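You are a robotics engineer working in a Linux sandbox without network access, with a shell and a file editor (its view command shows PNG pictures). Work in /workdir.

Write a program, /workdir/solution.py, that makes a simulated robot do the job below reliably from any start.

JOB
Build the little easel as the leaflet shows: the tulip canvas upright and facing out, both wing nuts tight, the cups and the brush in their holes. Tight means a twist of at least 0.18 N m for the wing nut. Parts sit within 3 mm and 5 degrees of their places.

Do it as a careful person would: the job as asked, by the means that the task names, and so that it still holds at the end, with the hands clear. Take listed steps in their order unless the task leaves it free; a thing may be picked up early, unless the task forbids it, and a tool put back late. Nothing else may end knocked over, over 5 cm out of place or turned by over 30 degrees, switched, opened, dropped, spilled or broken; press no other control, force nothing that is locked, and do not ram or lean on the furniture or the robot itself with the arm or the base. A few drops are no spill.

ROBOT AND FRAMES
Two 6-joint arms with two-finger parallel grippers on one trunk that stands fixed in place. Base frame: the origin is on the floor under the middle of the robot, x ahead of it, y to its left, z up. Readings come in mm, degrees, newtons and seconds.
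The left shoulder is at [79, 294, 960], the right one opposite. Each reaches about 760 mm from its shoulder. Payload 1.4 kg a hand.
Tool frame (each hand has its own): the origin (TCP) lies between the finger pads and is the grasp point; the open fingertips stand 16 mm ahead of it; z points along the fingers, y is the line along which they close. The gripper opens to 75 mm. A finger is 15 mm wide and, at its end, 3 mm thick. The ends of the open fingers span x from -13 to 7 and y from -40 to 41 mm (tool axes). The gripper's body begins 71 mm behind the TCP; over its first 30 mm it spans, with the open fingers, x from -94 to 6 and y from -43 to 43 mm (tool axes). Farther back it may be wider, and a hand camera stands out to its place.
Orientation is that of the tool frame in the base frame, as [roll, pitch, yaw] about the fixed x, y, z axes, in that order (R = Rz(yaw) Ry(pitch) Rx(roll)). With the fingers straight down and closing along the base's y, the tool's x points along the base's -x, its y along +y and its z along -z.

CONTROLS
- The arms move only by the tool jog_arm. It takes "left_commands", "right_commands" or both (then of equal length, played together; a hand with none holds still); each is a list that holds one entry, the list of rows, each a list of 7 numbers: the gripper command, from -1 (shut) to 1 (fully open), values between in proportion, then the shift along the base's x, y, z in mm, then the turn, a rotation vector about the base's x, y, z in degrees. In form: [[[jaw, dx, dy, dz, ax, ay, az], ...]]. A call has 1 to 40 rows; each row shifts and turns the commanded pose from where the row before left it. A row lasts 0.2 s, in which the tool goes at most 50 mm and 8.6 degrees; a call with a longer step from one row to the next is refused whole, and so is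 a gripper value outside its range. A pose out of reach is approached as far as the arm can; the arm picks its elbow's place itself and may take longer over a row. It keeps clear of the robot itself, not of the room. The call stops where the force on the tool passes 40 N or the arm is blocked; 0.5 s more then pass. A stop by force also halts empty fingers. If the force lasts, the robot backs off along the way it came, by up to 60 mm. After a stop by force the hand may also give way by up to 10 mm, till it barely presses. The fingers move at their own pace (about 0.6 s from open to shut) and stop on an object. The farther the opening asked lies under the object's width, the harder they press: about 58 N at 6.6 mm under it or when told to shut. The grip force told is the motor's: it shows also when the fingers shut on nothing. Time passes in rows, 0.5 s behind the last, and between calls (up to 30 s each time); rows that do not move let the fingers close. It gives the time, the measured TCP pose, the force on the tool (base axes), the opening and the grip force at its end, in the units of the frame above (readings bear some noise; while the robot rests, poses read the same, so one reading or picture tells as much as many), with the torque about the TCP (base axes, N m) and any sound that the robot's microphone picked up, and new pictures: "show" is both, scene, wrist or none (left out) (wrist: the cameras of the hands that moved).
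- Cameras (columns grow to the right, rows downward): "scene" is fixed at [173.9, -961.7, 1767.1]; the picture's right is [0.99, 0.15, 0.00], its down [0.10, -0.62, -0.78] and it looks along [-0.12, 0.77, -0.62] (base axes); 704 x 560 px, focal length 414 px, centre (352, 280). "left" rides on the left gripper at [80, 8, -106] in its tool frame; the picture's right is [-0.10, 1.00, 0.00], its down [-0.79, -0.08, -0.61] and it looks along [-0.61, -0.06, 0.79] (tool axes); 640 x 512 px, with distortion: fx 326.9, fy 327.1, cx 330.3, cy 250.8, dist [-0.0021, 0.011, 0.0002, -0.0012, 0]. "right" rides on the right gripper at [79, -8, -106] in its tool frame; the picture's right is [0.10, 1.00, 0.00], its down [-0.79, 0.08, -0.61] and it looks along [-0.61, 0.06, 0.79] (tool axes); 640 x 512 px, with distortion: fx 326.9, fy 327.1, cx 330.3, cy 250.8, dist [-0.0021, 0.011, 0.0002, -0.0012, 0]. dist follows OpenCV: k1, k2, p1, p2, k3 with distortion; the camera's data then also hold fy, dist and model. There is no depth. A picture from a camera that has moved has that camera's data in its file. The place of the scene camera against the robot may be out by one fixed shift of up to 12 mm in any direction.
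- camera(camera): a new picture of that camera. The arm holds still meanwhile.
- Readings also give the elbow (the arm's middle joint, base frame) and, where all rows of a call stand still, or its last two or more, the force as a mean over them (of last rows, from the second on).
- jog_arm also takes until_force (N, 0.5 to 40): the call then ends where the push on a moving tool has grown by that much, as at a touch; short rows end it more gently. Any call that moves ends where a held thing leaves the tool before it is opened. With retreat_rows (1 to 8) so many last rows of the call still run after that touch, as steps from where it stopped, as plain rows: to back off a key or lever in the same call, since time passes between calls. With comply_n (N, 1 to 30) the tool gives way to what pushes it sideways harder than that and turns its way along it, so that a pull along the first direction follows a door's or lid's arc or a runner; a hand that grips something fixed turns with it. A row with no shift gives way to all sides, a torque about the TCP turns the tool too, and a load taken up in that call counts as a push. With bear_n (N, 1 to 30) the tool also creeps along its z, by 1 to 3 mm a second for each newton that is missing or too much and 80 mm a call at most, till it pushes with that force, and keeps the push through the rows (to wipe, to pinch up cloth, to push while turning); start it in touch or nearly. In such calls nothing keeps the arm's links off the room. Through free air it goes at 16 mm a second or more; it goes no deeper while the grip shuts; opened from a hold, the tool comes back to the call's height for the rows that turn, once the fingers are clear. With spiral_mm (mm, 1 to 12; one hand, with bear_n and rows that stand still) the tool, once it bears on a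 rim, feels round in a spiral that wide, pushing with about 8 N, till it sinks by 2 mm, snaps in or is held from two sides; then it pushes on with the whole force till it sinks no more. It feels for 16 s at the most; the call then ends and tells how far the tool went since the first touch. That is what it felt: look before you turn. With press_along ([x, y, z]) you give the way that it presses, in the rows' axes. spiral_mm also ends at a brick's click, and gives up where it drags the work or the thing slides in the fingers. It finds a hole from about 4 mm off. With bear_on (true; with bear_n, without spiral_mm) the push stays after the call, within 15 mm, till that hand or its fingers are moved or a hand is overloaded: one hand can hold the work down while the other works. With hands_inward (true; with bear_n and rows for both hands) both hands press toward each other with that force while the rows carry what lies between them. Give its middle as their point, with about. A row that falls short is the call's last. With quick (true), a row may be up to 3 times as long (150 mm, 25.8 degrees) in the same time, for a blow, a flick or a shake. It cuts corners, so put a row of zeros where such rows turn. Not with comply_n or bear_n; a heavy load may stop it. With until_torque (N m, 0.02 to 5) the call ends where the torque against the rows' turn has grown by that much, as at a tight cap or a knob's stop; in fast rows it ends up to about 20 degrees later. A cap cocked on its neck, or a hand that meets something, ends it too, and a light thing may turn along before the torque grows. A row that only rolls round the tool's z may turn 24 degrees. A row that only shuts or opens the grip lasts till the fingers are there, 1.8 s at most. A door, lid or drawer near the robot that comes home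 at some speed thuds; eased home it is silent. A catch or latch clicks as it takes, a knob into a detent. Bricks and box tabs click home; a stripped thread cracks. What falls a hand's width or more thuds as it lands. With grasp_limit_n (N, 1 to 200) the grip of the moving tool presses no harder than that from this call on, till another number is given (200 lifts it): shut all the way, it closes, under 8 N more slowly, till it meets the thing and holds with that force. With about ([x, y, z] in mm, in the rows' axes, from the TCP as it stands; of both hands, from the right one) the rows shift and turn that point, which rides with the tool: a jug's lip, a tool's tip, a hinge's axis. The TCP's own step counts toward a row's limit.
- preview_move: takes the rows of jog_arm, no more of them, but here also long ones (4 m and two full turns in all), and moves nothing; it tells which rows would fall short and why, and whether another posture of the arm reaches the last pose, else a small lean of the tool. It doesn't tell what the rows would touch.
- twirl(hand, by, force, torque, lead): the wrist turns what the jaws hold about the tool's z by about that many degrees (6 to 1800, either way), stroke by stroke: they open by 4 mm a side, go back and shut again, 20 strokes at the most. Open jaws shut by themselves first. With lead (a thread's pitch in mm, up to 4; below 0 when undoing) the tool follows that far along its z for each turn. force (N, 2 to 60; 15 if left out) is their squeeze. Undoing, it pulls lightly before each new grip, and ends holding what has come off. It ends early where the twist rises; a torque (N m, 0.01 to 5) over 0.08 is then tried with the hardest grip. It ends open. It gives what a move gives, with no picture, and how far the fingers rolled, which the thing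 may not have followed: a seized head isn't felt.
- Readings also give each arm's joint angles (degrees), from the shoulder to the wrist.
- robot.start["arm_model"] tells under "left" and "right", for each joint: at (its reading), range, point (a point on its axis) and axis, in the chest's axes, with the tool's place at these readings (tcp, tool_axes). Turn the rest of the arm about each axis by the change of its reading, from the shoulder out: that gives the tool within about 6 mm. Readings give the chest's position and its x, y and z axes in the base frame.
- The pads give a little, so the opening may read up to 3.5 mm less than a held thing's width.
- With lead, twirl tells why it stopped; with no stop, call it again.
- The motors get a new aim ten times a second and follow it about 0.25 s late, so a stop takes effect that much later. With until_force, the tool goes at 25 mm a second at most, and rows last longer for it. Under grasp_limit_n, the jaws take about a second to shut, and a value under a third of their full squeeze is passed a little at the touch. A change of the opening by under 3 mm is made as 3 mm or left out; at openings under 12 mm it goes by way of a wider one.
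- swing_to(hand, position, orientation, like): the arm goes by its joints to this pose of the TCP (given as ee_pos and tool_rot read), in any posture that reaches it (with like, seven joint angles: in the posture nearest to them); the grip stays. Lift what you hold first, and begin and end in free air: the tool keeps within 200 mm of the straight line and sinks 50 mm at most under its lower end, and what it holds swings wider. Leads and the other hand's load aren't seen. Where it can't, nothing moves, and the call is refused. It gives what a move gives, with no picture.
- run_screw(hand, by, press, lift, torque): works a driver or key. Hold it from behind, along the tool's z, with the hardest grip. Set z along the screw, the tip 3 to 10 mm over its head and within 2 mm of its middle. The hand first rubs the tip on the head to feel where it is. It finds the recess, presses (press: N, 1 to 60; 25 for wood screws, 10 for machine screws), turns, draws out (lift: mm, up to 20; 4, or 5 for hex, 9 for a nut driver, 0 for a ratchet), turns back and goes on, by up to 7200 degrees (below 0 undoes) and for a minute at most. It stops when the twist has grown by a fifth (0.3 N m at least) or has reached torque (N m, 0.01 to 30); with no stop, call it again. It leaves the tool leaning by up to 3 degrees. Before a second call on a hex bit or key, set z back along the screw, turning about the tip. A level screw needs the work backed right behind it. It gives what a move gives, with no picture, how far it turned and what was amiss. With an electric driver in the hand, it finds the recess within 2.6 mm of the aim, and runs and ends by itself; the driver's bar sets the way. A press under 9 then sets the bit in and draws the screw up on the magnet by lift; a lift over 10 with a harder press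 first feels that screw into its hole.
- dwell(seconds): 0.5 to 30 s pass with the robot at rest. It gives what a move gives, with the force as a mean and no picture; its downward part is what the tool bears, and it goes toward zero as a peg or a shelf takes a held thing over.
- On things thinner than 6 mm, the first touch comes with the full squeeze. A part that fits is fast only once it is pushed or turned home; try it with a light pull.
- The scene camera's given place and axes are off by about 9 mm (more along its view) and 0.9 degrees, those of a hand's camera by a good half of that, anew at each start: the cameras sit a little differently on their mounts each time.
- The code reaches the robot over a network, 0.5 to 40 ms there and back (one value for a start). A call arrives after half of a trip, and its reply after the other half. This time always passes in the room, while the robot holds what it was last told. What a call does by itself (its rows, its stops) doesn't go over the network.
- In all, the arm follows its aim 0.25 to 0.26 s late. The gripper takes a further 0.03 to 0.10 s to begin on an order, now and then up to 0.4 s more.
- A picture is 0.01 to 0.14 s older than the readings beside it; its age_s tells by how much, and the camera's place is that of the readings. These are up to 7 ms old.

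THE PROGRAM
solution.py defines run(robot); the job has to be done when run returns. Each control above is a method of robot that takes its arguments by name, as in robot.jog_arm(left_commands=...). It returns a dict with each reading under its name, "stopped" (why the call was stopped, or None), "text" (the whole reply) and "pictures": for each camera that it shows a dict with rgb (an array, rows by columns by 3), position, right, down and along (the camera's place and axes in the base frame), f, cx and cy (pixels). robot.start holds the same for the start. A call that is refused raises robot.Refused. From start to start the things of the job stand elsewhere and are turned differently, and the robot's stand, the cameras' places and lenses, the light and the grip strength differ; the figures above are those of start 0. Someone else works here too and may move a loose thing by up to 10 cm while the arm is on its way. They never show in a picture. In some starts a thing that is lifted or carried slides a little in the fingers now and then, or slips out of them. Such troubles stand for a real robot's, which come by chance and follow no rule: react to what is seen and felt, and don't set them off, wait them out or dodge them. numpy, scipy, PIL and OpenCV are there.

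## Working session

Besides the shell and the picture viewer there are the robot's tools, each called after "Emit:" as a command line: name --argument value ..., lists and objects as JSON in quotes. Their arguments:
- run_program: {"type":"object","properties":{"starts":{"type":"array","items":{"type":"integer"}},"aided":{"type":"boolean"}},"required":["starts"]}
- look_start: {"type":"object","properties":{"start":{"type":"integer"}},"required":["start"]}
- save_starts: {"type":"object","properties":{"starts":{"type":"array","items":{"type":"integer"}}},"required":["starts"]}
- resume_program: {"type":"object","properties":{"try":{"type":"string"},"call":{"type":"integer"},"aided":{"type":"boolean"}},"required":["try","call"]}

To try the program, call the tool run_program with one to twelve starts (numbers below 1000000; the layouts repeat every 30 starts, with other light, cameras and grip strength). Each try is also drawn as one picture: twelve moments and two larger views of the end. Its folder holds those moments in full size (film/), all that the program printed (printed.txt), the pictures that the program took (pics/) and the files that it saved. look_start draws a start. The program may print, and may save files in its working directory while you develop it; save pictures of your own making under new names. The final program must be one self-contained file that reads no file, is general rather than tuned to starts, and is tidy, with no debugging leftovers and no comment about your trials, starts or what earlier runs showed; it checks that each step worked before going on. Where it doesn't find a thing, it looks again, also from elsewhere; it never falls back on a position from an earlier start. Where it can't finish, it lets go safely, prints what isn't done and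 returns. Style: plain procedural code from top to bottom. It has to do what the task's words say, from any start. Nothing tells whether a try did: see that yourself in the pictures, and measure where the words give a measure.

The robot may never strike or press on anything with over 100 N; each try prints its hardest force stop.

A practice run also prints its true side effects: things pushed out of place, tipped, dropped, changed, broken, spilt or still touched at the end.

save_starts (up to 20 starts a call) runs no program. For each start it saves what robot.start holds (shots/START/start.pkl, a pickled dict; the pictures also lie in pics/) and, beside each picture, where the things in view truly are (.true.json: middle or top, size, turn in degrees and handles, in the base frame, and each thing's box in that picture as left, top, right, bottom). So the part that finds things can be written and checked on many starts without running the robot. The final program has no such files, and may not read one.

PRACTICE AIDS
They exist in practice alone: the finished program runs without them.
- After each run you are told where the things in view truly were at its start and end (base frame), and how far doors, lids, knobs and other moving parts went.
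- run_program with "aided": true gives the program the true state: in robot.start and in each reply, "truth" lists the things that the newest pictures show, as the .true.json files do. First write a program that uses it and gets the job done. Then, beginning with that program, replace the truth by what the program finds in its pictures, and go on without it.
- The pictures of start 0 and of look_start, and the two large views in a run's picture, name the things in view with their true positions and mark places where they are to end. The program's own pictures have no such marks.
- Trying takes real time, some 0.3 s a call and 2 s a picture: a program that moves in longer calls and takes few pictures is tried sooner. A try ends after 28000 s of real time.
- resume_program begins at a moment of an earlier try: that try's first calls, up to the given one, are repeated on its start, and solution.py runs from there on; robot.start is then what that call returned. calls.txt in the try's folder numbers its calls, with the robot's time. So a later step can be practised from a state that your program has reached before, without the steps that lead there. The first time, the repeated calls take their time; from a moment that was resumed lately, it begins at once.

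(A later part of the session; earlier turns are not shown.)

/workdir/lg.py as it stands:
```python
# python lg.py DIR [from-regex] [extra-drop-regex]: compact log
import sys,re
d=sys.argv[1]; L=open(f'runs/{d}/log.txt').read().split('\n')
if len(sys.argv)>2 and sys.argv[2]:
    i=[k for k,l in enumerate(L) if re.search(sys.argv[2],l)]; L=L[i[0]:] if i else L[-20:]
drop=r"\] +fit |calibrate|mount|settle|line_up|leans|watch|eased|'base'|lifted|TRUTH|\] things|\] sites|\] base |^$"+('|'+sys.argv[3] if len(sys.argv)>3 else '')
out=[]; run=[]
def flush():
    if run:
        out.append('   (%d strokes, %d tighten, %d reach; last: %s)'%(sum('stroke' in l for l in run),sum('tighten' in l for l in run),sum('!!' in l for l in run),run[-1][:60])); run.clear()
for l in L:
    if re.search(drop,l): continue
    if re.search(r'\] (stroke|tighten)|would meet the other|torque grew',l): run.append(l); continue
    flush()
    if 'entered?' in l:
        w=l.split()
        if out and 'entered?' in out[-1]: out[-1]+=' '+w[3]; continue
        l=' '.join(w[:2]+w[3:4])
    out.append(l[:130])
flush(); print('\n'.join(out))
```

```bash
cd /workdir && cat src/ctl.py src/plan.py src/devlog.py
```

```text
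# ---------------------------------------------------------------- moving

class Trouble(Exception):
    """A step did not work out; the text says how."""


def reading(hand):
    now = S['now']
    return frame(now[hand + '_ee_pos'], Rotation.from_euler('xyz', now[hand + '_tool_rot'], degrees=True).as_matrix())


def angles(hand):
    return joints(hand, reading(hand))[0]


def tool(hand):
    return true_pose(hand, angles(hand))


def opening(hand):
    return S['now'][hand + '_opening']


def send(hand, aims, width=None, **options):
    """Plays the aims (commanded poses) row by row. True if the call ran to its end."""
    jaws = np.zeros(len(aims)) + (S['jaw'][hand] if width is None else np.clip(width / 37.5 - 1, -1, 1))
    S['jaw'][hand] = jaws[-1]
    for first in range(0, len(aims), 40):
        part = np.concatenate([[S['aim'][hand]], aims[first:first + 40]])
        rows = np.column_stack([jaws[first:first + 40], gap(part[:-1], part[1:])]).tolist()
        S['now'] = S['robot'].jog_arm(**{hand + '_commands': [rows]}, **options)
        stopped = S['now']['stopped'] or ''
        short = stopped or 'out of reach' in S['now']['text']
        log_call(hand, part, options)
        S['aim'][hand] = part[-1]
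        if short:
            anchor(hand)
        check_hold(hand, stopped)
        if short:
            return False
    return True


def anchor(hand):
    """Commands the arm to where it stands, since a call that falls short leaves its commanded pose unknown."""
    now, q = S['now'], angles(hand)
    S['aim'][hand] = reading(hand)
    S['adrift'].add(hand)
    if np.minimum(q - Q_LOW, Q_HIGH - q).min() > 2.5 and q[2] > 10:
        with contextlib.suppress(S['robot'].Refused):
            log_swing(hand)
            S['now'] = S['robot'].swing_to(hand=hand, position=now[hand + '_ee_pos'], orientation=now[hand + '_tool_rot'],
                                           like=now[hand + '_joint angles'])
            log('anchored', hand, S['now']['stopped'], gap(S['aim'][hand], reading(hand)))
            S['adrift'] -= set() if S['now']['stopped'] else {hand}


def check_hold(hand, stopped):
    """Notes a part that has slipped out of the fingers as lying somewhere below them."""
    held = S['held']
    if held and held['hand'] == hand and (opening(hand) < held['width'] - 4 or 'left the tool' in stopped):
        pose = tool(hand) @ held['pose']
        under = shift(*pose[:2, 3], TABLE) @ rz(yaw_of(pose @ inv(KINDS[held['kind']]['rest']))) @ KINDS[held['kind']]['rest']
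        S['things'][held['name']] = new_thing(held['kind'], held['source'] if norm((pose - held['source'])[:2, 3]) < 15 else under)
        S['held'], S['goal'][hand] = None, tool(hand)
        S['doubts'].add(held['name'])
        raise Trouble('the ' + held['name'] + ' slipped out of the fingers')


def new_thing(kind, pose):
    return {'kind': kind, 'model': KINDS[kind]['model'], 'pose': pose}


def in_rows(hand, path, pace):
    """Cuts a path of joint angles into commanded poses, at most pace mm and degrees apart."""
    aims = [S['aim'][hand]]
    for a, b in zip([joints(hand, aims[0])[0]] + list(path[:-1]), path):
        count = int(np.abs(b - a).max() / 9) + 1
        while True:
            poses = np.concatenate([aims[-1:], forward(hand, np.linspace(a, b, count + 1)[1:])])
            steps = gap(poses[:-1], poses[1:])
            excess = max(norm(steps[:, :3]).max() / pace[0], norm(steps[:, 3:]).max() / pace[1])
            if excess <= 1:
                break
            count = int(count * excess) + 1
        aims += list(poses[1:])
    return np.array(aims[1:])


def set_grip(hand, width, rows=3, **options):
    send(hand, np.array([S['aim'][hand]] * rows), width, **options)


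def leverage(hand, q, point):
    """For each joint, the shift (m) of a point of the tool and its turn, per radian."""
    links = chain(hand, q)
    axes = joint_axes(hand, links)
    at = (links[6][..., :3, :3] * np.asarray(point, float)[..., None, :]).sum(-1) + links[6][..., :3, 3]
    arms = at[..., None, :] - np.stack([link[..., :3, 3] for link in links[:6]], -2)
    return np.concatenate([np.cross(axes, arms) / 1000, axes], -1)


def stiffness(hand, T, point, way):
    """The force (N) for each mm that a point of the tool, held in line, is commanded beyond a stop."""
    J = leverage(hand, solve_arm(hand, T)[0], point)[:, :3]
    return way @ np.linalg.solve(1000 * J.T @ (np.radians(1 / STIFFNESS)[:, None] * J), way)


def beyond(hand, q, push=(0, 0, 0), point=(0, 0, 0)):
    """The command with which the soft joints reach q, bear the load, and push (N) with a point of the tool."""
    loads, held = [(point, push)], S['held']
    if held and held['hand'] == hand:
        loads.append((apply(held['pose'], KINDS[held['kind']]['middle']), UP * held['weight']))
    torque = sum((leverage(hand, q, at)[..., :3] * np.asarray(force, float)[..., None, :]).sum(-1) for at, force in loads)
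    return np.clip(q + S['lag'][hand] + torque / STIFFNESS, Q_LOW + 0.5, Q_HIGH - 0.5)


def drive(hand, poses, push=(0, 0, 0), point=(0, 0, 0), pace=(30, 6), **options):
    """Takes the tool through true poses."""
    S['goal'][hand] = poses[-1]
    return send(hand, in_rows(hand, beyond(hand, solve_arm(hand, np.asarray(poses))[0], push, point), pace), **options)


def glide(hand, T, step=12.0, **options):
    """Goes straight to T, in rows of step mm at most."""
    way = gap(S['goal'][hand], T)
    count = int(max(norm(way[:3]) / step, norm(way[3:]) / 5)) + 1
    return drive(hand, between(S['goal'][hand], T, count), **options)


def off_by(hand, T, point):
    return apply(tool(hand), point) - apply(T, point)


def settle(hand, T, point=(0, 0, 0), within=1.0, way=UP, tries=4, **options):
    """Goes to T through free air and corrects till the point is within so many mm, twice that along the way."""
    offs = []
    for attempt in range(tries):
        glide(hand, T, **options)
        off = off_by(hand, T, point)
        offs.append(off)
        if norm(off - way * (off @ way) / 2) < within:
            break
        S['lag'][hand] += 0.5 * np.clip(solve_arm(hand, T)[0] - angles(hand), -2, 2)
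    log('  settle', *offs)


# ---------------------------------------------------------------- calibration

def look(hand):
    """A picture of the hand's camera, with the camera's pose and the hand itself masked out."""
    reply = S['robot'].camera(camera=hand)
    view = make_view(reply['pictures'][hand])
    view.update(hand=hand, q=angles(hand), opening=opening(hand))
    view['pose'] = camera_pose(hand, view['q'])
    view['blocked'] = cover(view, gripper(round(view['opening'])), inv(S['mount'][hand]), 3)
    log_view(view, reply)
    return view


def misses(sights, marks):
    out = np.zeros((len(sights), 6))
    for hand in SIDE:
        own = [i for i, sight in enumerate(sights) if sight['hand'] == hand]
        if own:
            q, C, mark = (np.array([sights[i][key] for i in own]) for key in ('q', 'C', 'mark'))
            out[own] = untwist(inv(marks[mark]) @ camera_pose(hand, q) @ C)
    return out


def note_sight(view, result, mark):
    """Keeps a measured pose of something that stands still, for the arm's calibration."""
    slop = adjoint(inv(S['mount'][view['hand']] @ result['C'])) * [0.5, 0.5, 0.5, 0.12, 0.12, 0.12]
    spread = np.linalg.inv(result['info'] + np.eye(6) * 1e-3) + slop @ slop.T
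    S['sights'].append({'hand': view['hand'], 'q': view['q'], 'C': result['C'], 'mark': mark,
                        'weight': np.linalg.inv(np.linalg.cholesky(spread))})


def oddness():
    """How unusual both arms' errors are, in spreads; a shoulder's level shift counts by what is left of it at the tool."""
    away = np.array([S['errors'][hand] - ARM_USUAL for hand in SIDE])
    for row, hand in zip(away, SIDE):
        q = joints(hand, frame((400, 300 * SIDE[hand], 850), DOWN))[0]
        row[12:14] = (true_pose(hand, q) - forward(hand, q))[:2, 3] - [1.4, 0]
    return away / ARM_SPREAD


def calibrate():
    """Adjusts both arms' errors and the places of the things seen till all sights agree."""
    sights, size = S['sights'], len(ARM_USUAL)
    weights = np.array([sight['weight'] for sight in sights])
    own = np.array([sight['mark'] for sight in sights])
    for scale in (30, 8, 4, 3):
        marks = np.array(S['marks'])
        miss, odd = misses(sights, marks), oddness()
        J = np.zeros((len(sights), 6, 2 * size + 3 * len(marks)))
        hold = np.eye(J.shape[2]) / 100
        for k in range(size):
            for hand in SIDE:
                S['errors'][hand][k] += 0.01
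            change, odder = (misses(sights, marks) - miss) / 0.01, (oddness() - odd) / 0.01
            for i, hand in enumerate(SIDE):
                S['errors'][hand][k] -= 0.01
                J[:, :, i * size + k] = change * np.array([sight['hand'] == hand for sight in sights])[:, None]
                hold[i * size:(i + 1) * size, i * size + k] = odder[i]
        for k, step in enumerate(np.eye(3) * 0.01):
            J[np.arange(len(sights)), :, 2 * size + 3 * own + k] = (misses(sights, nudged(marks, step)) - miss) / 0.01
        miss = (weights @ miss[..., None])[..., 0]
        trust = 1 / np.sqrt(1 + (norm(miss) / scale) ** 2)
        J = np.vstack([((weights @ J) * trust[:, None, None]).reshape(6 * len(sights), -1), hold])
        step = -np.linalg.solve(J.T @ J, J.T @ np.concatenate([(miss * trust[:, None]).ravel(), odd.ravel(), np.zeros(3 * len(marks))]))
        for i, hand in enumerate(SIDE):
            S['errors'][hand] += step[i * size:(i + 1) * size]
        S['marks'] = list(nudged(marks, step[2 * size:].reshape(-1, 3)))
    log('calibrate', len(sights), np.sort(norm(miss))[[len(miss) // 2, -1]], *[S['errors'][hand].round(1) for hand in SIDE])


def nudged(T, step):
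    """The pose slid over the table and turned about its own origin by step (x, y, yaw)."""
    step = np.asarray(step, float)
    return frame(T[..., :3, 3] + step * [1, 1, 0], (rz(step[..., 2]) @ T)[..., :3, :3])


def begin(robot):
    S.clear()
    S.update(robot=robot, now=robot.start, sights=[], marks=[], jaw={hand: 1.0 for hand in SIDE},
             errors={hand: ARM_USUAL.copy() for hand in SIDE}, mount={hand: mount(hand) for hand in SIDE})
    S.update(aim={hand: reading(hand) for hand in SIDE}, goal={hand: tool(hand) for hand in SIDE},
             lag={hand: np.zeros(6) for hand in SIDE}, things={}, held=None, blank={}, doubts=set(), failed=[], keep_off=[], shunned=[],
             adrift=set(), chance=np.random.default_rng(0),
             table=np.array([[100, -820], [860, 840]]), prepared=0, done=0, unchecked=None, upset=False)


def find_camera(hand):
    views = []
    for width in (30, 50, 75):
        set_grip(hand, width, 4)
        views.append(look(hand))
        views[-1]['blocked'][:] = 0
    S['mount'][hand], support = find_mount(hand, views)
    S['blank'][hand] = {key: views[-1][key] for key in ('hand', 'fx', 'fy', 'cx', 'cy', 'dist')}
    S['blank'][hand]['blocked'] = cover(views[-1], gripper(75), inv(S['mount'][hand]), 3)
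    log('mount', hand, untwist(inv(mount(hand)) @ S['mount'][hand]), support)


# ---------------------------------------------------------------- keeping clear

def bounds(model):
    """The model's bodies as boxes (low and high corner) in its own frame."""
    return np.array([(body['corners'].min(0), body['corners'].max(0)) for body in model['solids']])


@functools.lru_cache(200)
def hand_balls(width):
    """The hand with its camera as balls (x, y, z, radius) in the tool frame."""
    rows = [(14.5, 1.5, -3.5, 2), (8, 2, -10, 3), (0, 2.8, -17, 3), (-10, 3.8, -25, 4), (-22, 6, -33, 3), (-35, 9, -41, 3),
            (-48, 11.5, -53, 3), (-66, 13, -80, 4)]
    balls = [(x, s * (width / 2 + r), z, r) for z, r, back, count in rows for x in np.linspace(back, 5.6 - r, count) for s in (-1, 1)]
    balls += [(x, y, -82, 21) for x in (-76, -44, -12) for y in (-27, 0, 27)]
    balls += [(-48, 0, -125, 40), (-46, 0, -160, 42), (0, 0, -122, 13), (25, 0, -122, 13), (50, 0, -122, 13)]
    return np.array(balls)


def fill(model, size=17.0):
    """Balls that cover a model."""
    balls = []
    for low, high in bounds(model):
        counts = np.ceil((high - low) / size).astype(int)
        cell = (high - low) / counts
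        balls += [(*(low + cell * (np.array(i) + 0.5)), norm(cell) / 2) for i in np.ndindex(*counts)]
    return np.array(balls)


def arm_balls(hand, q, width, load=None):
    """The centres (stack, ball, xyz) and radii of the balls that make up the arm, its hand and its load."""
    links = frame(S['errors'][hand][12:15]) @ np.array(chain(hand, true_joints(hand, q)))
    own = np.vstack([hand_balls(round(width)), [*apply(S['mount'][hand], (0, 0, -11)), 14]] + ([] if load is None else [load]))
    centres = [apply(links[6], own[:, :3]), apply(links[4], [(0, 0, 0), (52, 0, 0), (0, 0, 74)]),
               apply(links[2], [(0, 0, 0), (65, 0, 55), (125, 0, 60), (185, 0, 60)])]
    return np.concatenate(centres, -2), np.concatenate([own[:, 3], [42, 36, 45, 48, 42, 40, 40]])


def boxes_of(model, pose):
    return [(inv(pose), low, high) for low, high in bounds(model)]


def without(*names):
    return {name: thing for name, thing in S['things'].items() if name not in names}


def scenery(things):
    """Boxes for the robot's stand and for these things."""
    boxes = [(np.eye(4), np.array(low, float), np.array(high, float)) for low, high in ROBOT]
    return boxes + [box for thing in things.values() for box in boxes_of(thing['model'], thing['pose'])]


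def arm_boxes(hand, q, width=75, load=None, margin=0):
    centres, radii = arm_balls(hand, q, width, load)
    return [(np.eye(4), c - r - margin, c + r + margin) for c, r in zip(centres, radii) if r > 5]


def obstacles(hand):
    """All that an arm has to keep off just now, but the table top."""
    other = OTHER[hand]
    return scenery(S['things']) + S['keep_off'] + arm_boxes(other, angles(other), opening(other), margin=25)


def room(centres, radii, boxes, cap=40.0):
    """The least distance (at most cap) from each stack's balls to the boxes."""
    least = np.full(len(centres), cap)
    lows, highs = (centres - radii[:, None]).min(1) - cap, (centres + radii[:, None]).max(1) + cap
    for T, low, high in boxes:
        middle, half = apply(inv(T), (low + high) / 2), np.abs(T[:3, :3].T) @ (high - low) / 2
        near = np.nonzero(((middle + half > lows) & (middle - half < highs)).all(1))[0]
        if len(near):
            out = np.abs(apply(T, centres[near]) - (low + high) / 2) - (high - low) / 2
            distance = norm(np.maximum(out, 0)) + np.minimum(out.max(-1), 0) - radii
            least[near] = np.minimum(least[near], distance.min(1))
    return least


def clearance(hand, q, width, boxes, load=None, floor=TABLE):
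    """The room round the arm. The robot shuns its platform by its own readings, so the arm as read must be clear of that too."""
    centres, radii = arm_balls(hand, q, width, load)
    height = centres[..., 2] - radii - floor + np.where(radii < 4, 8, 0)
    as_read = apply(forward(hand, q) @ inv(true_pose(hand, q)), centres[:, radii > 12])
    return np.min([room(centres, radii, boxes), height.min(1), room(as_read, radii[radii > 12], boxes_of(PLATFORM, np.eye(4)))], 0)


def finely(path, step):
    """The path of joint angles cut up so that no point of the arm goes more than about step mm at a time."""
    return np.vstack([np.linspace(a, b, int(np.abs(b - a) @ LEVERS / step) + 2) for a, b in zip(path, path[1:])])


def route(hand, start, goal, width, boxes, load=None):
    """Joint angles to pass on a free way from start to goal, or None. The room asked for grows away from both ends."""
    ends = np.array([start, goal])
    tight = np.minimum(clearance(hand, ends, width, boxes, load, TABLE + 35) - 1.5, 3)
    places = true_pose(hand, ends)
    chance = np.random.default_rng(0)

    def free(path, most):
        q = finely([start] + path, 14)
        gone = norm(true_pose(hand, q)[:, None, :3, 3] - places[:, :3, 3])
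        needed = np.minimum(most, (tight + np.where(tight < 0, 0.15, most / 150) * gone).min(1))
        return all((clearance(hand, q[some], width, boxes, load, TABLE + 35) >= needed[some]).all()
                   for some in (slice(None, None, 7), slice(None)))

    def beside(T, offset):
        return np.clip(solve_arm(hand, frame(offset) @ T)[0], Q_LOW + 4, Q_HIGH - 4)

    def ways():
        yield [goal]
        for level in np.arange(places[:, 2, 3].min() + 40, 1180, 40):
            yield [beside(T, UP * (level - T[2, 3])) for T in places if level > T[2, 3]] + [goal]
        for attempt in range(300):
            first, last = (beside(T, chance.uniform([-80, -60, 0], [70, 60, 150]) * chance.uniform(0.2, 1)) for T in places)
            middle = (first + last) / 2 + chance.normal(0, 1, 6) * [15, 15, 15, 20, 15, 20] - [0, 20, 0, 0, 0, 0]
            yield [first, np.clip(middle, Q_LOW + 4, Q_HIGH - 4), last, goal]

    return next((path for most in (22, 12, 6) for path in ways() if free(path, most)), None)


LEVERS = np.array([7, 7, 6, 4, 3, 2])
PLATFORM = block(-150, 163, -436, 436, 795, 860)
ROBOT = [((-150, -441, 791), (167, 441, 865)), ((-60, -60, 860), (60, 60, 1800)),
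         ((5, 245, 860), (115, 355, 1010)), ((5, -355, 860), (115, -245, 1010))]
import pickle, time, os
np.set_printoptions(precision=2,suppress=True,linewidth=220)
D={'n':0,'v':0,'log':None,'calls':[],'t0':time.process_time()}
def log(*a):
    if D['log'] is None: D['log']=open('log.txt','w')
    print(f"[{D['n']}]",*[round(float(x),2) if isinstance(x,(float,np.floating)) else x for x in a],file=D['log']); D['log'].flush()
def log_call(hand,part,options):
    D['n']+=1; r=S['now']
    with open('calls.pk','ab') as f: pickle.dump(dict(n=D['n'],hand=hand,aims=part[[0,-2,-1]],rows=len(part)-1,options=options,jaw=S['jaw'][hand],now={k:v for k,v in r.items() if k!='pictures'}),f)
    if r['stopped'] or 'reach' in r['text']: log('!!',hand,r['stopped'],[l for l in r['text'].split('\n') if 'reach' in l])
def log_view(view,reply):
    D['n']+=1; view['n']=D['n']
    d={k:v for k,v in view.items() if k not in ('rgb','gx','gy','blocked')}; d['mount']=S['mount'][view['hand']]; d['truth']=D['truth']=reply.get('truth')
    with open('views.pk','ab') as f: pickle.dump(d,f)
def truth(name,hand=None):
    r=S['robot'].camera(camera=hand or 'scene'); D['n']+=1
    return [t for t in r.get('truth',[]) if t['name']==name]
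def log_fit(view,name,model,result,others,delta):
    log('  fit',name,'n',result['count'],'sup',result['support'],delta)
    pts=contour(view,model,result['C'],others)[0]
    with open('fits.pk','ab') as f: pickle.dump(dict(n=view['n'],name=name,uv=project(view,apply(result['C'],pts)),C=result['C'],support=result['support']),f)
def checkpoint(**extra):
    with open('state_%d.pk'%D['n'],'wb') as f: pickle.dump(({k:v for k,v in S.items() if k not in('robot','now','views')},{k:v for k,v in S['now'].items() if k!='pictures'},extra),f)
def restore(robot,path):
    s,now,extra=pickle.load(open(path,'rb')); S.clear(); S['pressing']=None; S.update(s); S['robot']=robot; S['now']=now; D['n']=int(path.split('_')[-1][:-3]); return extra
def log_truth(name=None):
    kinds={'base':'base','upright':'upright','peg':'peg','ledge':'canvas ledge','canvas':'tulip','clamp':'clamp','crossbar':'crossbar','washer':'washer','nut':'nut','cup':'cup','brush':'brush'}
    tr=D.get('truth') or []; b=[t for t in tr if t['name']=='easel base']
    if b: D['base']=shift(*b[0]['centre'])@shift(z=13)@rz(b[0]['yaw'])
    if 'base' not in D: return
    for t in tr:
        if name is None or kinds[name.split()[0]] in t['name']:
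            p=apply(inv(D['base']),t['centre'])
            if abs(p[0])<130 and abs(p[1])<85: log('  TRUTH',t['name'],p,'yaw',wrap(t['yaw']-yaw_of(D['base'])),'tilt',t['tilt'],t['foot_top_z'])
def restore_at(robot,run,n):
    import glob
    d=glob.glob('/workdir/runs/'+run+'*')[0]; k=max(k for k in [int(f.split('_')[-1][:-3]) for f in glob.glob(d+'/state_*.pk')] if k<=n); extra=restore(robot,d+'/state_%d.pk'%k); D['n']=n
    with open(d+'/calls.pk','rb') as f:
        while f.peek(1):
            c=pickle.load(f)
            if k<c['n']<=n: S['now']=c['now']; h=c['hand']; S['aim'][h]=c['aims'][-1]; S['jaw'][h]=c['jaw']; S['goal'][h]=tool(h)
    return extra
def log_end():
    log('END',S['done'],S['now']['time'],time.process_time()-D['t0']); print('calls',D['n'],'cpu',round(time.process_time()-D['t0']))
def log_swing(hand): D['n']+=1
```

```bash
cd /workdir && python lg.py 043_start98 "" "anchored|placed|gripped|pushed|home\?|locate|wrench|tulips|pinch" | cut -c1-120
```

```text
 [ 858.  634.]]
[44] slide plan 20.77 [518.22  -4.84 428.03 -13.64 385.   -60.  ] ['cup 1', 'peg 2', 'nut 1', 'nut 2'] [('left', 24, np.
[44] === MOVE cup 1 left 5.25 0.0 [490.39 403.03]
[59] slide plan 17.77 [518.22  -4.84 428.03 -13.64 385.   -60.  ] ['peg 2', 'nut 1', 'nut 2'] [('left', 24, np.float64(3
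[59] === MOVE peg 2 left 9.17 0.0 [346.96 544.95]
[73] slide plan 14.77 [518.22  -4.84 428.03 -13.64 385.   -60.  ] ['nut 1', 'nut 2'] [('left', 24, np.float64(3.0)), ('r
[73] === MOVE nut 1 right 6.31 0.0 [ 407.81 -528.32]
[89] slide plan 11.77 [518.22  -4.84 428.03 -13.64 385.   -60.  ] ['nut 2'] [('left', 24, np.float64(3.0)), ('right', 8,
[89] === MOVE nut 2 right 6.43 0.0 [ 422.21 -334.26]
[103] slide plan 8.77 [518.22  -4.84 428.03 -13.64 385.   -60.  ] [] [('left', 24, np.float64(3.0)), ('right', 8, np.flo
[120] slid [ 2.54  2.47 10.3   0.06  0.39  1.67]
[123] easel moved [-1.9   2.94  1.78]
[123] slide plan 3.65 [405.72 -32.96 397.88 -36.45 385.   -60.  ] [] [('right', 31, np.float64(2.4))]
[140] slid [ 1.05  7.43  3.76  1.23 -0.48  0.48]
[159] === FIT upright 2 left 1.29
[181] entered? -8.78
[189] === FIT upright 1 left 1.23
[212] entered? -5.4
[220] === FIT peg 2 left 4.36
[241] entered? -3.81
[245] twisted 2.5 6.34 [-13.37  -2.78   0.49]
[254] easel moved [-0.12  2.02  0.62]
[267] easel moved [-0.04  1.23 -0.73]
[267] === MOVE ledge right 16.03 0.0 [ 326.87 -459.41]
[284] === MOVE peg 1 right 8.69 0.0 [ 285.2  -288.04]
[300] === FIT peg 1 left 4.29
[317] easel moved [-1.29 -2.91 -0.38]
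[317] slid in the hand 0.39 1.0 [-0.95  0.09 -1.7  -0.04  6.01  0.12]
[323] entered? -4.72
[328] twisted 2.5 5.47 [-14.33  -2.29  -2.94]
[333] twisted 3 5.71 [-14.15  -2.02  -2.76]
[338] twisted 3.5 5.93 [-13.95  -1.93  -2.59]
[359] easel moved [ 1.34 -2.51 -0.68]
[359] === FIT ledge right 3.28
[374] easel moved [-1.36  3.46  0.77]
[380] entered? 1.22 -7.71
[398] === MOVE canvas left 13.83 0.0 [335.66 372.61]
[417] === FIT canvas left 1.28
[441] entered? -8.43
[446] aside -2.0 2.01
[451] aside 0.29 2.46
[456] === FIT clamp left 1.77
[480] entered? 1.15 1.7 -8.82
[503] === MOVE crossbar right 8.19 0.0 [-83.77  42.22   0.  ]
[515] === FIT crossbar right 2.43
[535] entered? -8.0
[543] === FIT washer 2 right 4.11
[565] entered? -7.06
[573] === FIT washer 1 right 4.78
[594] entered? -6.85
[602] === FIT nut 1 right 2.1
[624] entered? -0.51 -3.45
[634] caught? 5.68
   (25 strokes, 4 tighten, 0 reach; last: [785] tighten 12.0 28.9 0.48 0.24)
[790] screwed 2197.08
[790] === FIT nut 2 right 2.07
[809] entered? -1.36
[811] caught? 8.71
[819] entered? -3.13
[821] caught? 5.57
   (25 strokes, 7 tighten, 0 reach; last: [972] tighten 21.0 29.2 0.53 0.26)
[977] screwed 2207.27
[977] === FIT cup 1 left 1.59
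[992] !! left None ["left hand out of reach, approached as far as the arm can: row 1 (row 1: the arm would meet the robo
[994] !! left None ["left hand out of reach, approached as far as the arm can: row 1 (row 1: the arm would meet the robo
[998] !! left None ["left hand out of reach, approached as far as the arm can: row 1 (row 1: the arm would meet the robo
[1000] !! left None ["left hand out of reach, approached as far as the arm can: row 1 (row 1: the arm would meet the rob
[1002] !! left None ["left hand out of reach, approached as far as the arm can: row 1 (row 1: the arm would meet the rob
[1004] !! left None ["left hand out of reach, approached as far as the arm can: row 1 (row 1: the arm would meet the rob
[1005] entered? 21.02
[1006] !! left None ["left hand out of reach, approached as far as the arm can: row 1 (row 1: the arm would meet the rob
[1008] !! left None ["left hand out of reach, approached as far as the arm can: row 1 (row 1: the arm would meet the rob
[1010] !! left None ["left hand out of reach, approached as far as the arm can: row 1 (row 1: the arm would meet the rob
[1014] !! left None ["left hand out of reach, approached as far as the arm can: row 1 (row 1: the arm would meet the rob
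[1016] !! left None ["left hand out of reach, approached as far as the arm can: row 1 (row 1: the arm would meet the rob
[1018] !! left None ["left hand out of reach, approached as far as the arm can: row 1 (row 1: the arm would meet the rob
[1020] !! left None ["left hand out of reach, approached as far as the arm can: row 1 (row 1: the arm would meet the rob
[1021] entered? 20.88
[1022] !! left None ["left hand out of reach, approached as far as the arm can: row 1 (row 1: the arm would meet the rob
[1024] !! left None ["left hand out of reach, approached as far as the arm can: row 1 (row 1: the arm would meet the rob
[1026] !! left None ["left hand out of reach, approached as far as the arm can: row 1 (row 1: the arm would meet the rob
[1030] !! left None ["left hand out of reach, approached as far as the arm can: row 1 (row 1: the arm would meet the rob
[1032] !! left None ["left hand out of reach, approached as far as the arm can: row 1 (row 1: the arm would meet the rob
[1034] !! left None ["left hand out of reach, approached as far as the arm can: row 1 (row 1: the arm would meet the rob
[1036] !! left None ["left hand out of reach, approached as far as the arm can: row 1 (row 1: the arm would meet the rob
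[1037] entered? 20.82
[1038] !! left None ["left hand out of reach, approached as far as the arm can: row 1 (row 1: the arm would meet the rob
[1040] !! left None ["left hand out of reach, approached as far as the arm can: row 1 (row 1: the arm would meet the rob
[1042] !! left None ["left hand out of reach, approached as far as the arm can: row 1 (row 1: the arm would meet the rob
[1046] !! left None ["left hand out of reach, approached as far as the arm can: row 1 (row 1: the arm would meet the rob
[1048] !! left None ["left hand out of reach, approached as far as the arm can: row 1 (row 1: the arm would meet the rob
[1050] !! left None ["left hand out of reach, approached as far as the arm can: row 1 (row 1: the arm would meet the rob
[1052] !! left None ["left hand out of reach, approached as far as the arm can: row 1 (row 1: the arm would meet the rob
[1053] entered? 20.81
[1054] !! left None ["left hand out of reach, approached as far as the arm can: row 1 (row 1: the arm would meet the rob
[1056] !! left None ["left hand out of reach, approached as far as the arm can: row 1 (row 1: the arm would meet the rob
[1058] !! left None ["left hand out of reach, approached as far as the arm can: row 1 (row 1: the arm would meet the rob
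[1062] !! left None ["left hand out of reach, approached as far as the arm can: row 1 (row 1: the arm would meet the rob
[1064] !! left None ["left hand out of reach, approached as far as the arm can: row 1 (row 1: the arm would meet the rob
[1066] !! left None ["left hand out of reach, approached as far as the arm can: row 1 (row 1: the arm would meet the rob
[1068] !! left None ["left hand out of reach, approached as far as the arm can: row 1 (row 1: the arm would meet the rob
[1069] entered? 20.65
[1070] !! left None ["left hand out of reach, approached as far as the arm can: row 1 (row 1: the arm would meet the rob
[1072] !! left None ["left hand out of reach, approached as far as the arm can: row 1 (row 1: the arm would meet the rob
[1074] !! left None ["left hand out of reach, approached as far as the arm can: row 1 (row 1: the arm would meet the rob
[1078] !! left None ["left hand out of reach, approached as far as the arm can: row 1 (row 1: the arm would meet the rob
[1080] !! left None ["left hand out of reach, approached as far as the arm can: row 1 (row 1: the arm would meet the rob
[1082] !! left None ["left hand out of reach, approached as far as the arm can: row 1 (row 1: the arm would meet the rob
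[1084] !! left None ["left hand out of reach, approached as far as the arm can: row 1 (row 1: the arm would meet the rob
[1085] entered? 20.74
[1086] !! left None ["left hand out of reach, approached as far as the arm can: row 1 (row 1: the arm would meet the rob
[1088] !! left None ["left hand out of reach, approached as far as the arm can: row 1 (row 1: the arm would meet the rob
[1090] !! left None ["left hand out of reach, approached as far as the arm can: row 1 (row 1: the arm would meet the rob
[1094] !! left None ["left hand out of reach, approached as far as the arm can: row 1 (row 1: the arm would meet the rob
[1096] !! left None ["left hand out of reach, approached as far as the arm can: row 1 (row 1: the arm would meet the rob
[1098] !! left None ["left hand out of reach, approached as far as the arm can: row 1 (row 1: the arm would meet the rob
[1100] !! left None ["left hand out of reach, approached as far as the arm can: row 1 (row 1: the arm would meet the rob
[1101] entered? 20.62
[1102] !! left None ["left hand out of reach, approached as far as the arm can: row 1 (row 1: the arm would meet the rob
[1104] !! left None ["left hand out of reach, approached as far as the arm can: row 1 (row 1: the arm would meet the rob
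[1106] !! left None ["left hand out of reach, approached as far as the arm can: row 1 (row 1: the arm would meet the rob
[1110] !! left None ["left hand out of reach, approached as far as the arm can: row 1 (row 1: the arm would meet the rob
[1112] !! left None ["left hand out of reach, approached as far as the arm can: row 1 (row 1: the arm would meet the rob
[1114] !! left None ["left hand out of reach, approached as far as the arm can: row 1 (row 1: the arm would meet the rob
[1116] !! left None ["left hand out of reach, approached as far as the arm can: row 1 (row 1: the arm would meet the rob
[1117] entered? 20.66
[1118] !! left None ["left hand out of reach, approached as far as the arm can: row 1 (row 1: the arm would meet the rob
[1120] !! left None ["left hand out of reach, approached as far as the arm can: row 1 (row 1: the arm would meet the rob
[1122] !! left None ["left hand out of reach, approached as far as the arm can: row 1 (row 1: the arm would meet the rob
[1126] !! left None ["left hand out of reach, approached as far as the arm can: row 1 (row 1: the arm would meet the rob
[1128] !! left None ["left hand out of reach, approached as far as the arm can: row 1 (row 1: the arm would meet the rob
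[1130] !! left None ["left hand out of reach, approached as far as the arm can: row 1 (row 1: the arm would meet the rob
[1132] !! left None ["left hand out of reach, approached as far as the arm can: row 1 (row 1: the arm would meet the rob
[1133] entered? 20.67
[1134] !! left None ["left hand out of reach, approached as far as the arm can: row 1 (row 1: the arm would meet the rob
[1136] !! left None ["left hand out of reach, approached as far as the arm can: row 1 (row 1: the arm would meet the rob
[1138] !! left None ["left hand out of reach, approached as far as the arm can: row 1 (row 1: the arm would meet the rob
[1142] !! left None ["left hand out of reach, approached as far as the arm can: row 1 (row 1: the arm would meet the rob
[1144] !! left None ["left hand out of reach, approached as far as the arm can: row 1 (row 1: the arm would meet the rob
[1146] !! left None ["left hand out of reach, approached as far as the arm can: row 1 (row 1: the arm would meet the rob
[1148] !! left None ["left hand out of reach, approached as far as the arm can: row 1 (row 1: the arm would meet the rob
[1149] entered? 20.64
[1150] !! left None ["left hand out of reach, approached as far as the arm can: row 1 (row 1: the arm would meet the rob
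[1152] !! left None ["left hand out of reach, approached as far as the arm can: row 1 (row 1: the arm would meet the rob
[1154] !! left None ["left hand out of reach, approached as far as the arm can: row 1 (row 1: the arm would meet the rob
[1158] !! left None ["left hand out of reach, approached as far as the arm can: row 1 (row 1: the arm would meet the rob
[1160] !! left None ["left hand out of reach, approached as far as the arm can: row 1 (row 1: the arm would meet the rob
[1162] !! left None ["left hand out of reach, approached as far as the arm can: row 1 (row 1: the arm would meet the rob
[1164] !! left None ["left hand out of reach, approached as far as the arm can: row 1 (row 1: the arm would meet the rob
[1165] entered? 20.59
[1166] !! left None ["left hand out of reach, approached as far as the arm can: row 1 (row 1: the arm would meet the rob
[1168] !! left None ["left hand out of reach, approached as far as the arm can: row 1 (row 1: the arm would meet the rob
[1170] !! left None ["left hand out of reach, approached as far as the arm can: row 1 (row 1: the arm would meet the rob
[1174] !! left None ["left hand out of reach, approached as far as the arm can: row 1 (row 1: the arm would meet the rob
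[1176] !! left None ["left hand out of reach, approached as far as the arm can: row 1 (row 1: the arm would meet the rob
[1178] !! left None ["left hand out of reach, approached as far as the arm can: row 1 (row 1: the arm would meet the rob
[1180] !! left None ["left hand out of reach, approached as far as the arm can: row 1 (row 1: the arm would meet the rob
[1181] entered? 20.54
[1182] !! left None ["left hand out of reach, approached as far as the arm can: row 1 (row 1: the arm would meet the rob
[1183] TROUBLE the cup 1 did not go in 
[1184] !! left None ["left hand out of reach, approached as far as the arm can: row 1 (row 1: the arm would meet the rob
[1192] === FIT cup 1 left 1.61
[1205] !! left None ["left hand out of reach, approached as far as the arm can: row 2 (row 2: the arm would meet the rob
[1207] !! left None ["left hand out of reach, approached as far as the arm can: row 1 (row 1: the arm would meet the rob
[1211] !! left None ["left hand out of reach, approached as far as the arm can: row 1 (row 1: the arm would meet the rob
[1213] !! left None ["left hand out of reach, approached as far as the arm can: row 1 (row 1: the arm would meet the rob
[1215] !! left None ["left hand out of reach, approached as far as the arm can: row 1 (row 1: the arm would meet the rob
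[1217] !! left None ["left hand out of reach, approached as far as the arm can: row 1 (row 1: the arm would meet the rob
[1218] entered? 16.22
[1219] !! left None ["left hand out of reach, approached as far as the arm can: row 1 (row 1: the arm would meet the rob
[1221] !! left None ["left hand out of reach, approached as far as the arm can: row 1 (row 1: the arm would meet the rob
[1223] !! left None ["left hand out of reach, approached as far as the arm can: row 1 (row 1: the arm would meet the rob
[1227] !! left None ["left hand out of reach, approached as far as the arm can: row 1 (row 1: the arm would meet the rob
[1229] !! left None ["left hand out of reach, approached as far as the arm can: row 1 (row 1: the arm would meet the rob
[1231] !! left None ["left hand out of reach, approached as far as the arm can: row 1 (row 1: the arm would meet the rob
[1233] !! left None ["left hand out of reach, approached as far as the arm can: row 1 (row 1: the arm would meet the rob
[1234] entered? 16.18
[1235] !! left None ["left hand out of reach, approached as far as the arm can: row 1 (row 1: the arm would meet the rob
[1237] !! left None ["left hand out of reach, approached as far as the arm can: row 1 (row 1: the arm would meet the rob
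[1239] !! left None ["left hand out of reach, approached as far as the arm can: row 1 (row 1: the arm would meet the rob
[1243] !! left None ["left hand out of reach, approached as far as the arm can: row 1 (row 1: the arm would meet the rob
[1245] !! left None ["left hand out of reach, approached as far as the arm can: row 1 (row 1: the arm would meet the rob
[1247] !! left None ["left hand out of reach, approached as far as the arm can: row 1 (row 1: the arm would meet the rob
[1249] !! left None ["left hand out of reach, approached as far as the arm can: row 1 (row 1: the arm would meet the rob
[1250] entered? 16.15
[1251] !! left None ["left hand out of reach, approached as far as the arm can: row 1 (row 1: the arm would meet the rob
[1253] !! left None ["left hand out of reach, approached as far as the arm can: row 1 (row 1: the arm would meet the rob
[1255] !! left None ["left hand out of reach, approached as far as the arm can: row 1 (row 1: the arm would meet the rob
[1259] !! left None ["left hand out of reach, approached as far as the arm can: row 1 (row 1: the arm would meet the rob
[1261] !! left None ["left hand out of reach, approached as far as the arm can: row 1 (row 1: the arm would meet the rob
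[1263] !! left None ["left hand out of reach, approached as far as the arm can: row 1 (row 1: the arm would meet the rob
[1265] !! left None ["left hand out of reach, approached as far as the arm can: row 1 (row 1: the arm would meet the rob
[1266] entered? 16.01
[1267] !! left None ["left hand out of reach, approached as far as the arm can: row 1 (row 1: the arm would meet the rob
[1269] !! left None ["left hand out of reach, approached as far as the arm can: row 1 (row 1: the arm would meet the rob
[1271] !! left None ["left hand out of reach, approached as far as the arm can: row 1 (row 1: the arm would meet the rob
[1275] !! left None ["left hand out of reach, approached as far as the arm can: row 1 (row 1: the arm would meet the rob
[1277] !! left None ["left hand out of reach, approached as far as the arm can: row 1 (row 1: the arm would meet the rob
[1279] !! left None ["left hand out of reach, approached as far as the arm can: row 1 (row 1: the arm would meet the rob
[1281] !! left None ["left hand out of reach, approached as far as the arm can: row 1 (row 1: the arm would meet the rob
[1282] entered? 16.04
[1283] !! left None ["left hand out of reach, approached as far as the arm can: row 1 (row 1: the arm would meet the rob
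[1285] !! left None ["left hand out of reach, approached as far as the arm can: row 1 (row 1: the arm would meet the rob
[1287] !! left None ["left hand out of reach, approached as far as the arm can: row 1 (row 1: the arm would meet the rob
[1291] !! left None ["left hand out of reach, approached as far as the arm can: row 1 (row 1: the arm would meet the rob
[1293] !! left None ["left hand out of reach, approached as far as the arm can: row 1 (row 1: the arm would meet the rob
[1295] !! left None ["left hand out of reach, approached as far as the arm can: row 1 (row 1: the arm would meet the rob
[1297] !! left None ["left hand out of reach, approached as far as the arm can: row 1 (row 1: the arm would meet the rob
[1298] entered? 16.01
[1299] !! left None ["left hand out of reach, approached as far as the arm can: row 1 (row 1: the arm would meet the rob
[1301] !! left None ["left hand out of reach, approached as far as the arm can: row 1 (row 1: the arm would meet the rob
[1303] !! left None ["left hand out of reach, approached as far as the arm can: row 1 (row 1: the arm would meet the rob
[1307] !! left None ["left hand out of reach, approached as far as the arm can: row 1 (row 1: the arm would meet the rob
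[1309] !! left None ["left hand out of reach, approached as far as the arm can: row 1 (row 1: the arm would meet the rob
[1311] !! left None ["left hand out of reach, approached as far as the arm can: row 1 (row 1: the arm would meet the rob
[1313] !! left None ["left hand out of reach, approached as far as the arm can: row 1 (row 1: the arm would meet the rob
[1314] entered? 15.94
[1315] !! left None ["left hand out of reach, approached as far as the arm can: row 1 (row 1: the arm would meet the rob
[1317] !! left None ["left hand out of reach, approached as far as the arm can: row 1 (row 1: the arm would meet the rob
[1319] !! left None ["left hand out of reach, approached as far as the arm can: row 1 (row 1: the arm would meet the rob
[1323] !! left None ["left hand out of reach, approached as far as the arm can: row 1 (row 1: the arm would meet the rob
[1325] !! left None ["left hand out of reach, approached as far as the arm can: row 1 (row 1: the arm would meet the rob
[1327] !! left None ["left hand out of reach, approached as far as the arm can: row 1 (row 1: the arm would meet the rob
[1329] !! left None ["left hand out of reach, approached as far as the arm can: row 1 (row 1: the arm would meet the rob
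[1330] entered? 15.97
[1331] !! left None ["left hand out of reach, approached as far as the arm can: row 1 (row 1: the arm would meet the rob
[1333] !! left None ["left hand out of reach, approached as far as the arm can: row 1 (row 1: the arm would meet the rob
[1335] !! left None ["left hand out of reach, approached as far as the arm can: row 1 (row 1: the arm would meet the rob
[1339] !! left None ["left hand out of reach, approached as far as the arm can: row 1 (row 1: the arm would meet the rob
[1341] !! left None ["left hand out of reach, approached as far as the arm can: row 1 (row 1: the arm would meet the rob
[1343] !! left None ["left hand out of reach, approached as far as the arm can: row 1 (row 1: the arm would meet the rob
[1345] !! left None ["left hand out of reach, approached as far as the arm can: row 1 (row 1: the arm would meet the rob
[1346] entered? 15.92
[1347] !! left None ["left hand out of reach, approached as far as the arm can: row 1 (row 1: the arm would meet the rob
[1349] !! left None ["left hand out of reach, approached as far as the arm can: row 1 (row 1: the arm would meet the rob
[1351] !! left None ["left hand out of reach, approached as far as the arm can: row 1 (row 1: the arm would meet the rob
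[1355] !! left None ["left hand out of reach, approached as far as the arm can: row 1 (row 1: the arm would meet the rob
[1357] !! left None ["left hand out of reach, approached as far as the arm can: row 1 (row 1: the arm would meet the rob
[1359] !! left None ["left hand out of reach, approached as far as the arm can: row 1 (row 1: the arm would meet the rob
[1361] !! left None ["left hand out of reach, approached as far as the arm can: row 1 (row 1: the arm would meet the rob
[1362] entered? 15.78
[1363] !! left None ["left hand out of reach, approached as far as the arm can: row 1 (row 1: the arm would meet the rob
[1365] !! left None ["left hand out of reach, approached as far as the arm can: row 1 (row 1: the arm would meet the rob
[1367] !! left None ["left hand out of reach, approached as far as the arm can: row 1 (row 1: the arm would meet the rob
[1371] !! left None ["left hand out of reach, approached as far as the arm can: row 1 (row 1: the arm would meet the rob
[1373] !! left None ["left hand out of reach, approached as far as the arm can: row 1 (row 1: the arm would meet the rob
[1375] !! left None ["left hand out of reach, approached as far as the arm can: row 1 (row 1: the arm would meet the rob
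[1377] !! left None ["left hand out of reach, approached as far as the arm can: row 1 (row 1: the arm would meet the rob
[1378] entered? 15.75
[1379] !! left None ["left hand out of reach, approached as far as the arm can: row 1 (row 1: the arm would meet the rob
[1381] !! left None ["left hand out of reach, approached as far as the arm can: row 1 (row 1: the arm would meet the rob
[1383] !! left None ["left hand out of reach, approached as far as the arm can: row 1 (row 1: the arm would meet the rob
[1387] !! left None ["left hand out of reach, approached as far as the arm can: row 1 (row 1: the arm would meet the rob
[1389] !! left None ["left hand out of reach, approached as far as the arm can: row 1 (row 1: the arm would meet the rob
[1391] !! left None ["left hand out of reach, approached as far as the arm can: row 1 (row 1: the arm would meet the rob
[1393] !! left None ["left hand out of reach, approached as far as the arm can: row 1 (row 1: the arm would meet the rob
[1394] entered? 15.71
[1395] !! left None ["left hand out of reach, approached as far as the arm can: row 1 (row 1: the arm would meet the rob
[1396] TROUBLE the cup 1 did not go in 
[1397] !! left None ["left hand out of reach, approached as far as the arm can: row 1 (row 1: the arm would meet the rob
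[1405] === FIT cup 2 right 1.67
[1418] slid in the hand 0.49 0.84 [ 0.54 -0.02 -1.34  0.28 -6.15 -0.21]
[1426] entered? 18.0
[1431] TROUBLE the easel is not where it was 
[1444] === FIT cup 2 right 1.67
[1468] entered? -3.05
[1473] slid in the hand 0.65 0.82 [-0.11 -0.01 -0.58 -0.39 -5.01  0.31]
[1477] entered? -0.61 0.98 0.32 1.08 0.46 0.55 1.28 6.73 0.89
[1554] slid in the hand 0.54 0.74 [ 2.26  0.15  0.34  0.15 -7.82 -0.08]
[1558] entered? 5.87 7.03
[1568] TROUBLE the cup 2 did not go in 
[1572] stopped off [25.16  0.36  9.9   2.94 -0.36 -1.31]
[1573] TROUBLE the right arm was stopped on its way 
[1580] === FIT cup 1 left 1.74
[1594] easel moved [10.82 -2.07  3.4 ]
[1601] entered? 1.54 4.29 3.48 5.05 4.4 8.1 8.11 8.87 8.61 9.17 8.32 9.92
[1701] TROUBLE the cup 1 did not go in 
[1705] stopped off [ 112.82 -118.06   42.05  -15.76  -20.07    5.69]
[1706] TROUBLE the left arm was stopped on its way 
[1713] === FIT cup 2 right 1.73
[1726] easel moved [ 1.56 -1.15  1.46]
[1733] entered? -2.59 1.26 -2.18 1.67 -1.6 1.04 0.74
[1796] !! right None ["right hand out of reach, approached as far as the arm can: row 1 (row 1: the arm would meet the r
[1797] entered? 8.04
[1798] !! right None ["right hand out of reach, approached as far as the arm can: row 1 (row 1: the arm would meet the r
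[1800] !! right None ["right hand out of reach, approached as far as the arm can: row 1 (row 1: the arm would meet the r
[1802] !! right None ["right hand out of reach, approached as far as the arm can: row 1 (row 1: the arm would meet the r
[1806] !! right None ["right hand out of reach, approached as far as the arm can: row 1 (row 1: the arm would meet the r
[1808] !! right None ["right hand out of reach, approached as far as the arm can: row 1 (row 1: the arm would meet the r
[1810] !! right None ["right hand out of reach, approached as far as the arm can: row 1 (row 1: the arm would meet the r
[1812] !! right None ["right hand out of reach, approached as far as the arm can: row 1 (row 1: the arm would meet the r
[1813] entered? 7.35
[1814] !! right None ["right hand out of reach, approached as far as the arm can: row 1 (row 1: the arm would meet the r
[1816] !! right None ["right hand out of reach, approached as far as the arm can: row 1 (row 1: the arm would meet the r
[1818] !! right None ["right hand out of reach, approached as far as the arm can: row 1 (row 1: the arm would meet the r
[1822] !! right None ["right hand out of reach, approached as far as the arm can: row 1 (row 1: the arm would meet the r
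[1824] !! right None ["right hand out of reach, approached as far as the arm can: row 1 (row 1: the arm would meet the r
[1826] !! right None ["right hand out of reach, approached as far as the arm can: row 1 (row 1: the arm would meet the r
[1828] !! right None ["right hand out of reach, approached as far as the arm can: row 1 (row 1: the arm would meet the r
[1829] entered? 7.26
[1830] !! right None ["right hand out of reach, approached as far as the arm can: row 1 (row 1: the arm would meet the r
[1832] !! right None ["right hand out of reach, approached as far as the arm can: row 1 (row 1: the arm would meet the r
[1834] !! right None ["right hand out of reach, approached as far as the arm can: row 1 (row 1: the arm would meet the r
[1838] !! right None ["right hand out of reach, approached as far as the arm can: row 1 (row 1: the arm would meet the r
[1840] !! right None ["right hand out of reach, approached as far as the arm can: row 1 (row 1: the arm would meet the r
[1842] !! right None ["right hand out of reach, approached as far as the arm can: row 1 (row 1: the arm would meet the r
[1844] !! right None ["right hand out of reach, approached as far as the arm can: row 1 (row 1: the arm would meet the r
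[1845] entered? 7.2
[1846] !! right None ["right hand out of reach, approached as far as the arm can: row 1 (row 1: the arm would meet the r
[1848] !! right None ["right hand out of reach, approached as far as the arm can: row 1 (row 1: the arm would meet the r
[1850] !! right None ["right hand out of reach, approached as far as the arm can: row 1 (row 1: the arm would meet the r
[1854] !! right None ["right hand out of reach, approached as far as the arm can: row 1 (row 1: the arm would meet the r
[1856] !! right None ["right hand out of reach, approached as far as the arm can: row 1 (row 1: the arm would meet the r
   (0 strokes, 0 tighten, 2 reach; last: [1860] !! right None ['right hand out of reach, approached a)
[1861] entered? -16.56
[1862] !! right stopped in row 3 (right hand): the force on the tool passed its limit at 40 N (the readings are from aft
   (0 strokes, 0 tighten, 4 reach; last: [1872] !! right None ['right hand out of reach, approached a)
[1874] easel moved [-1.92  3.89  0.41]
[1874] === FIT cup 1 left 1.64
[1880] TROUBLE the cup 1 is not where it was 
[1885] === FIT cup 1 left 1.65
[1899] TROUBLE the easel is not where it was 
[1924] === FIT cup 1 left 1.78
[1946] entered? -9.59
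[1954] === FIT brush right 0.79
[1975] entered? -4.57
[1987] END 15 3239.0 213.72
```

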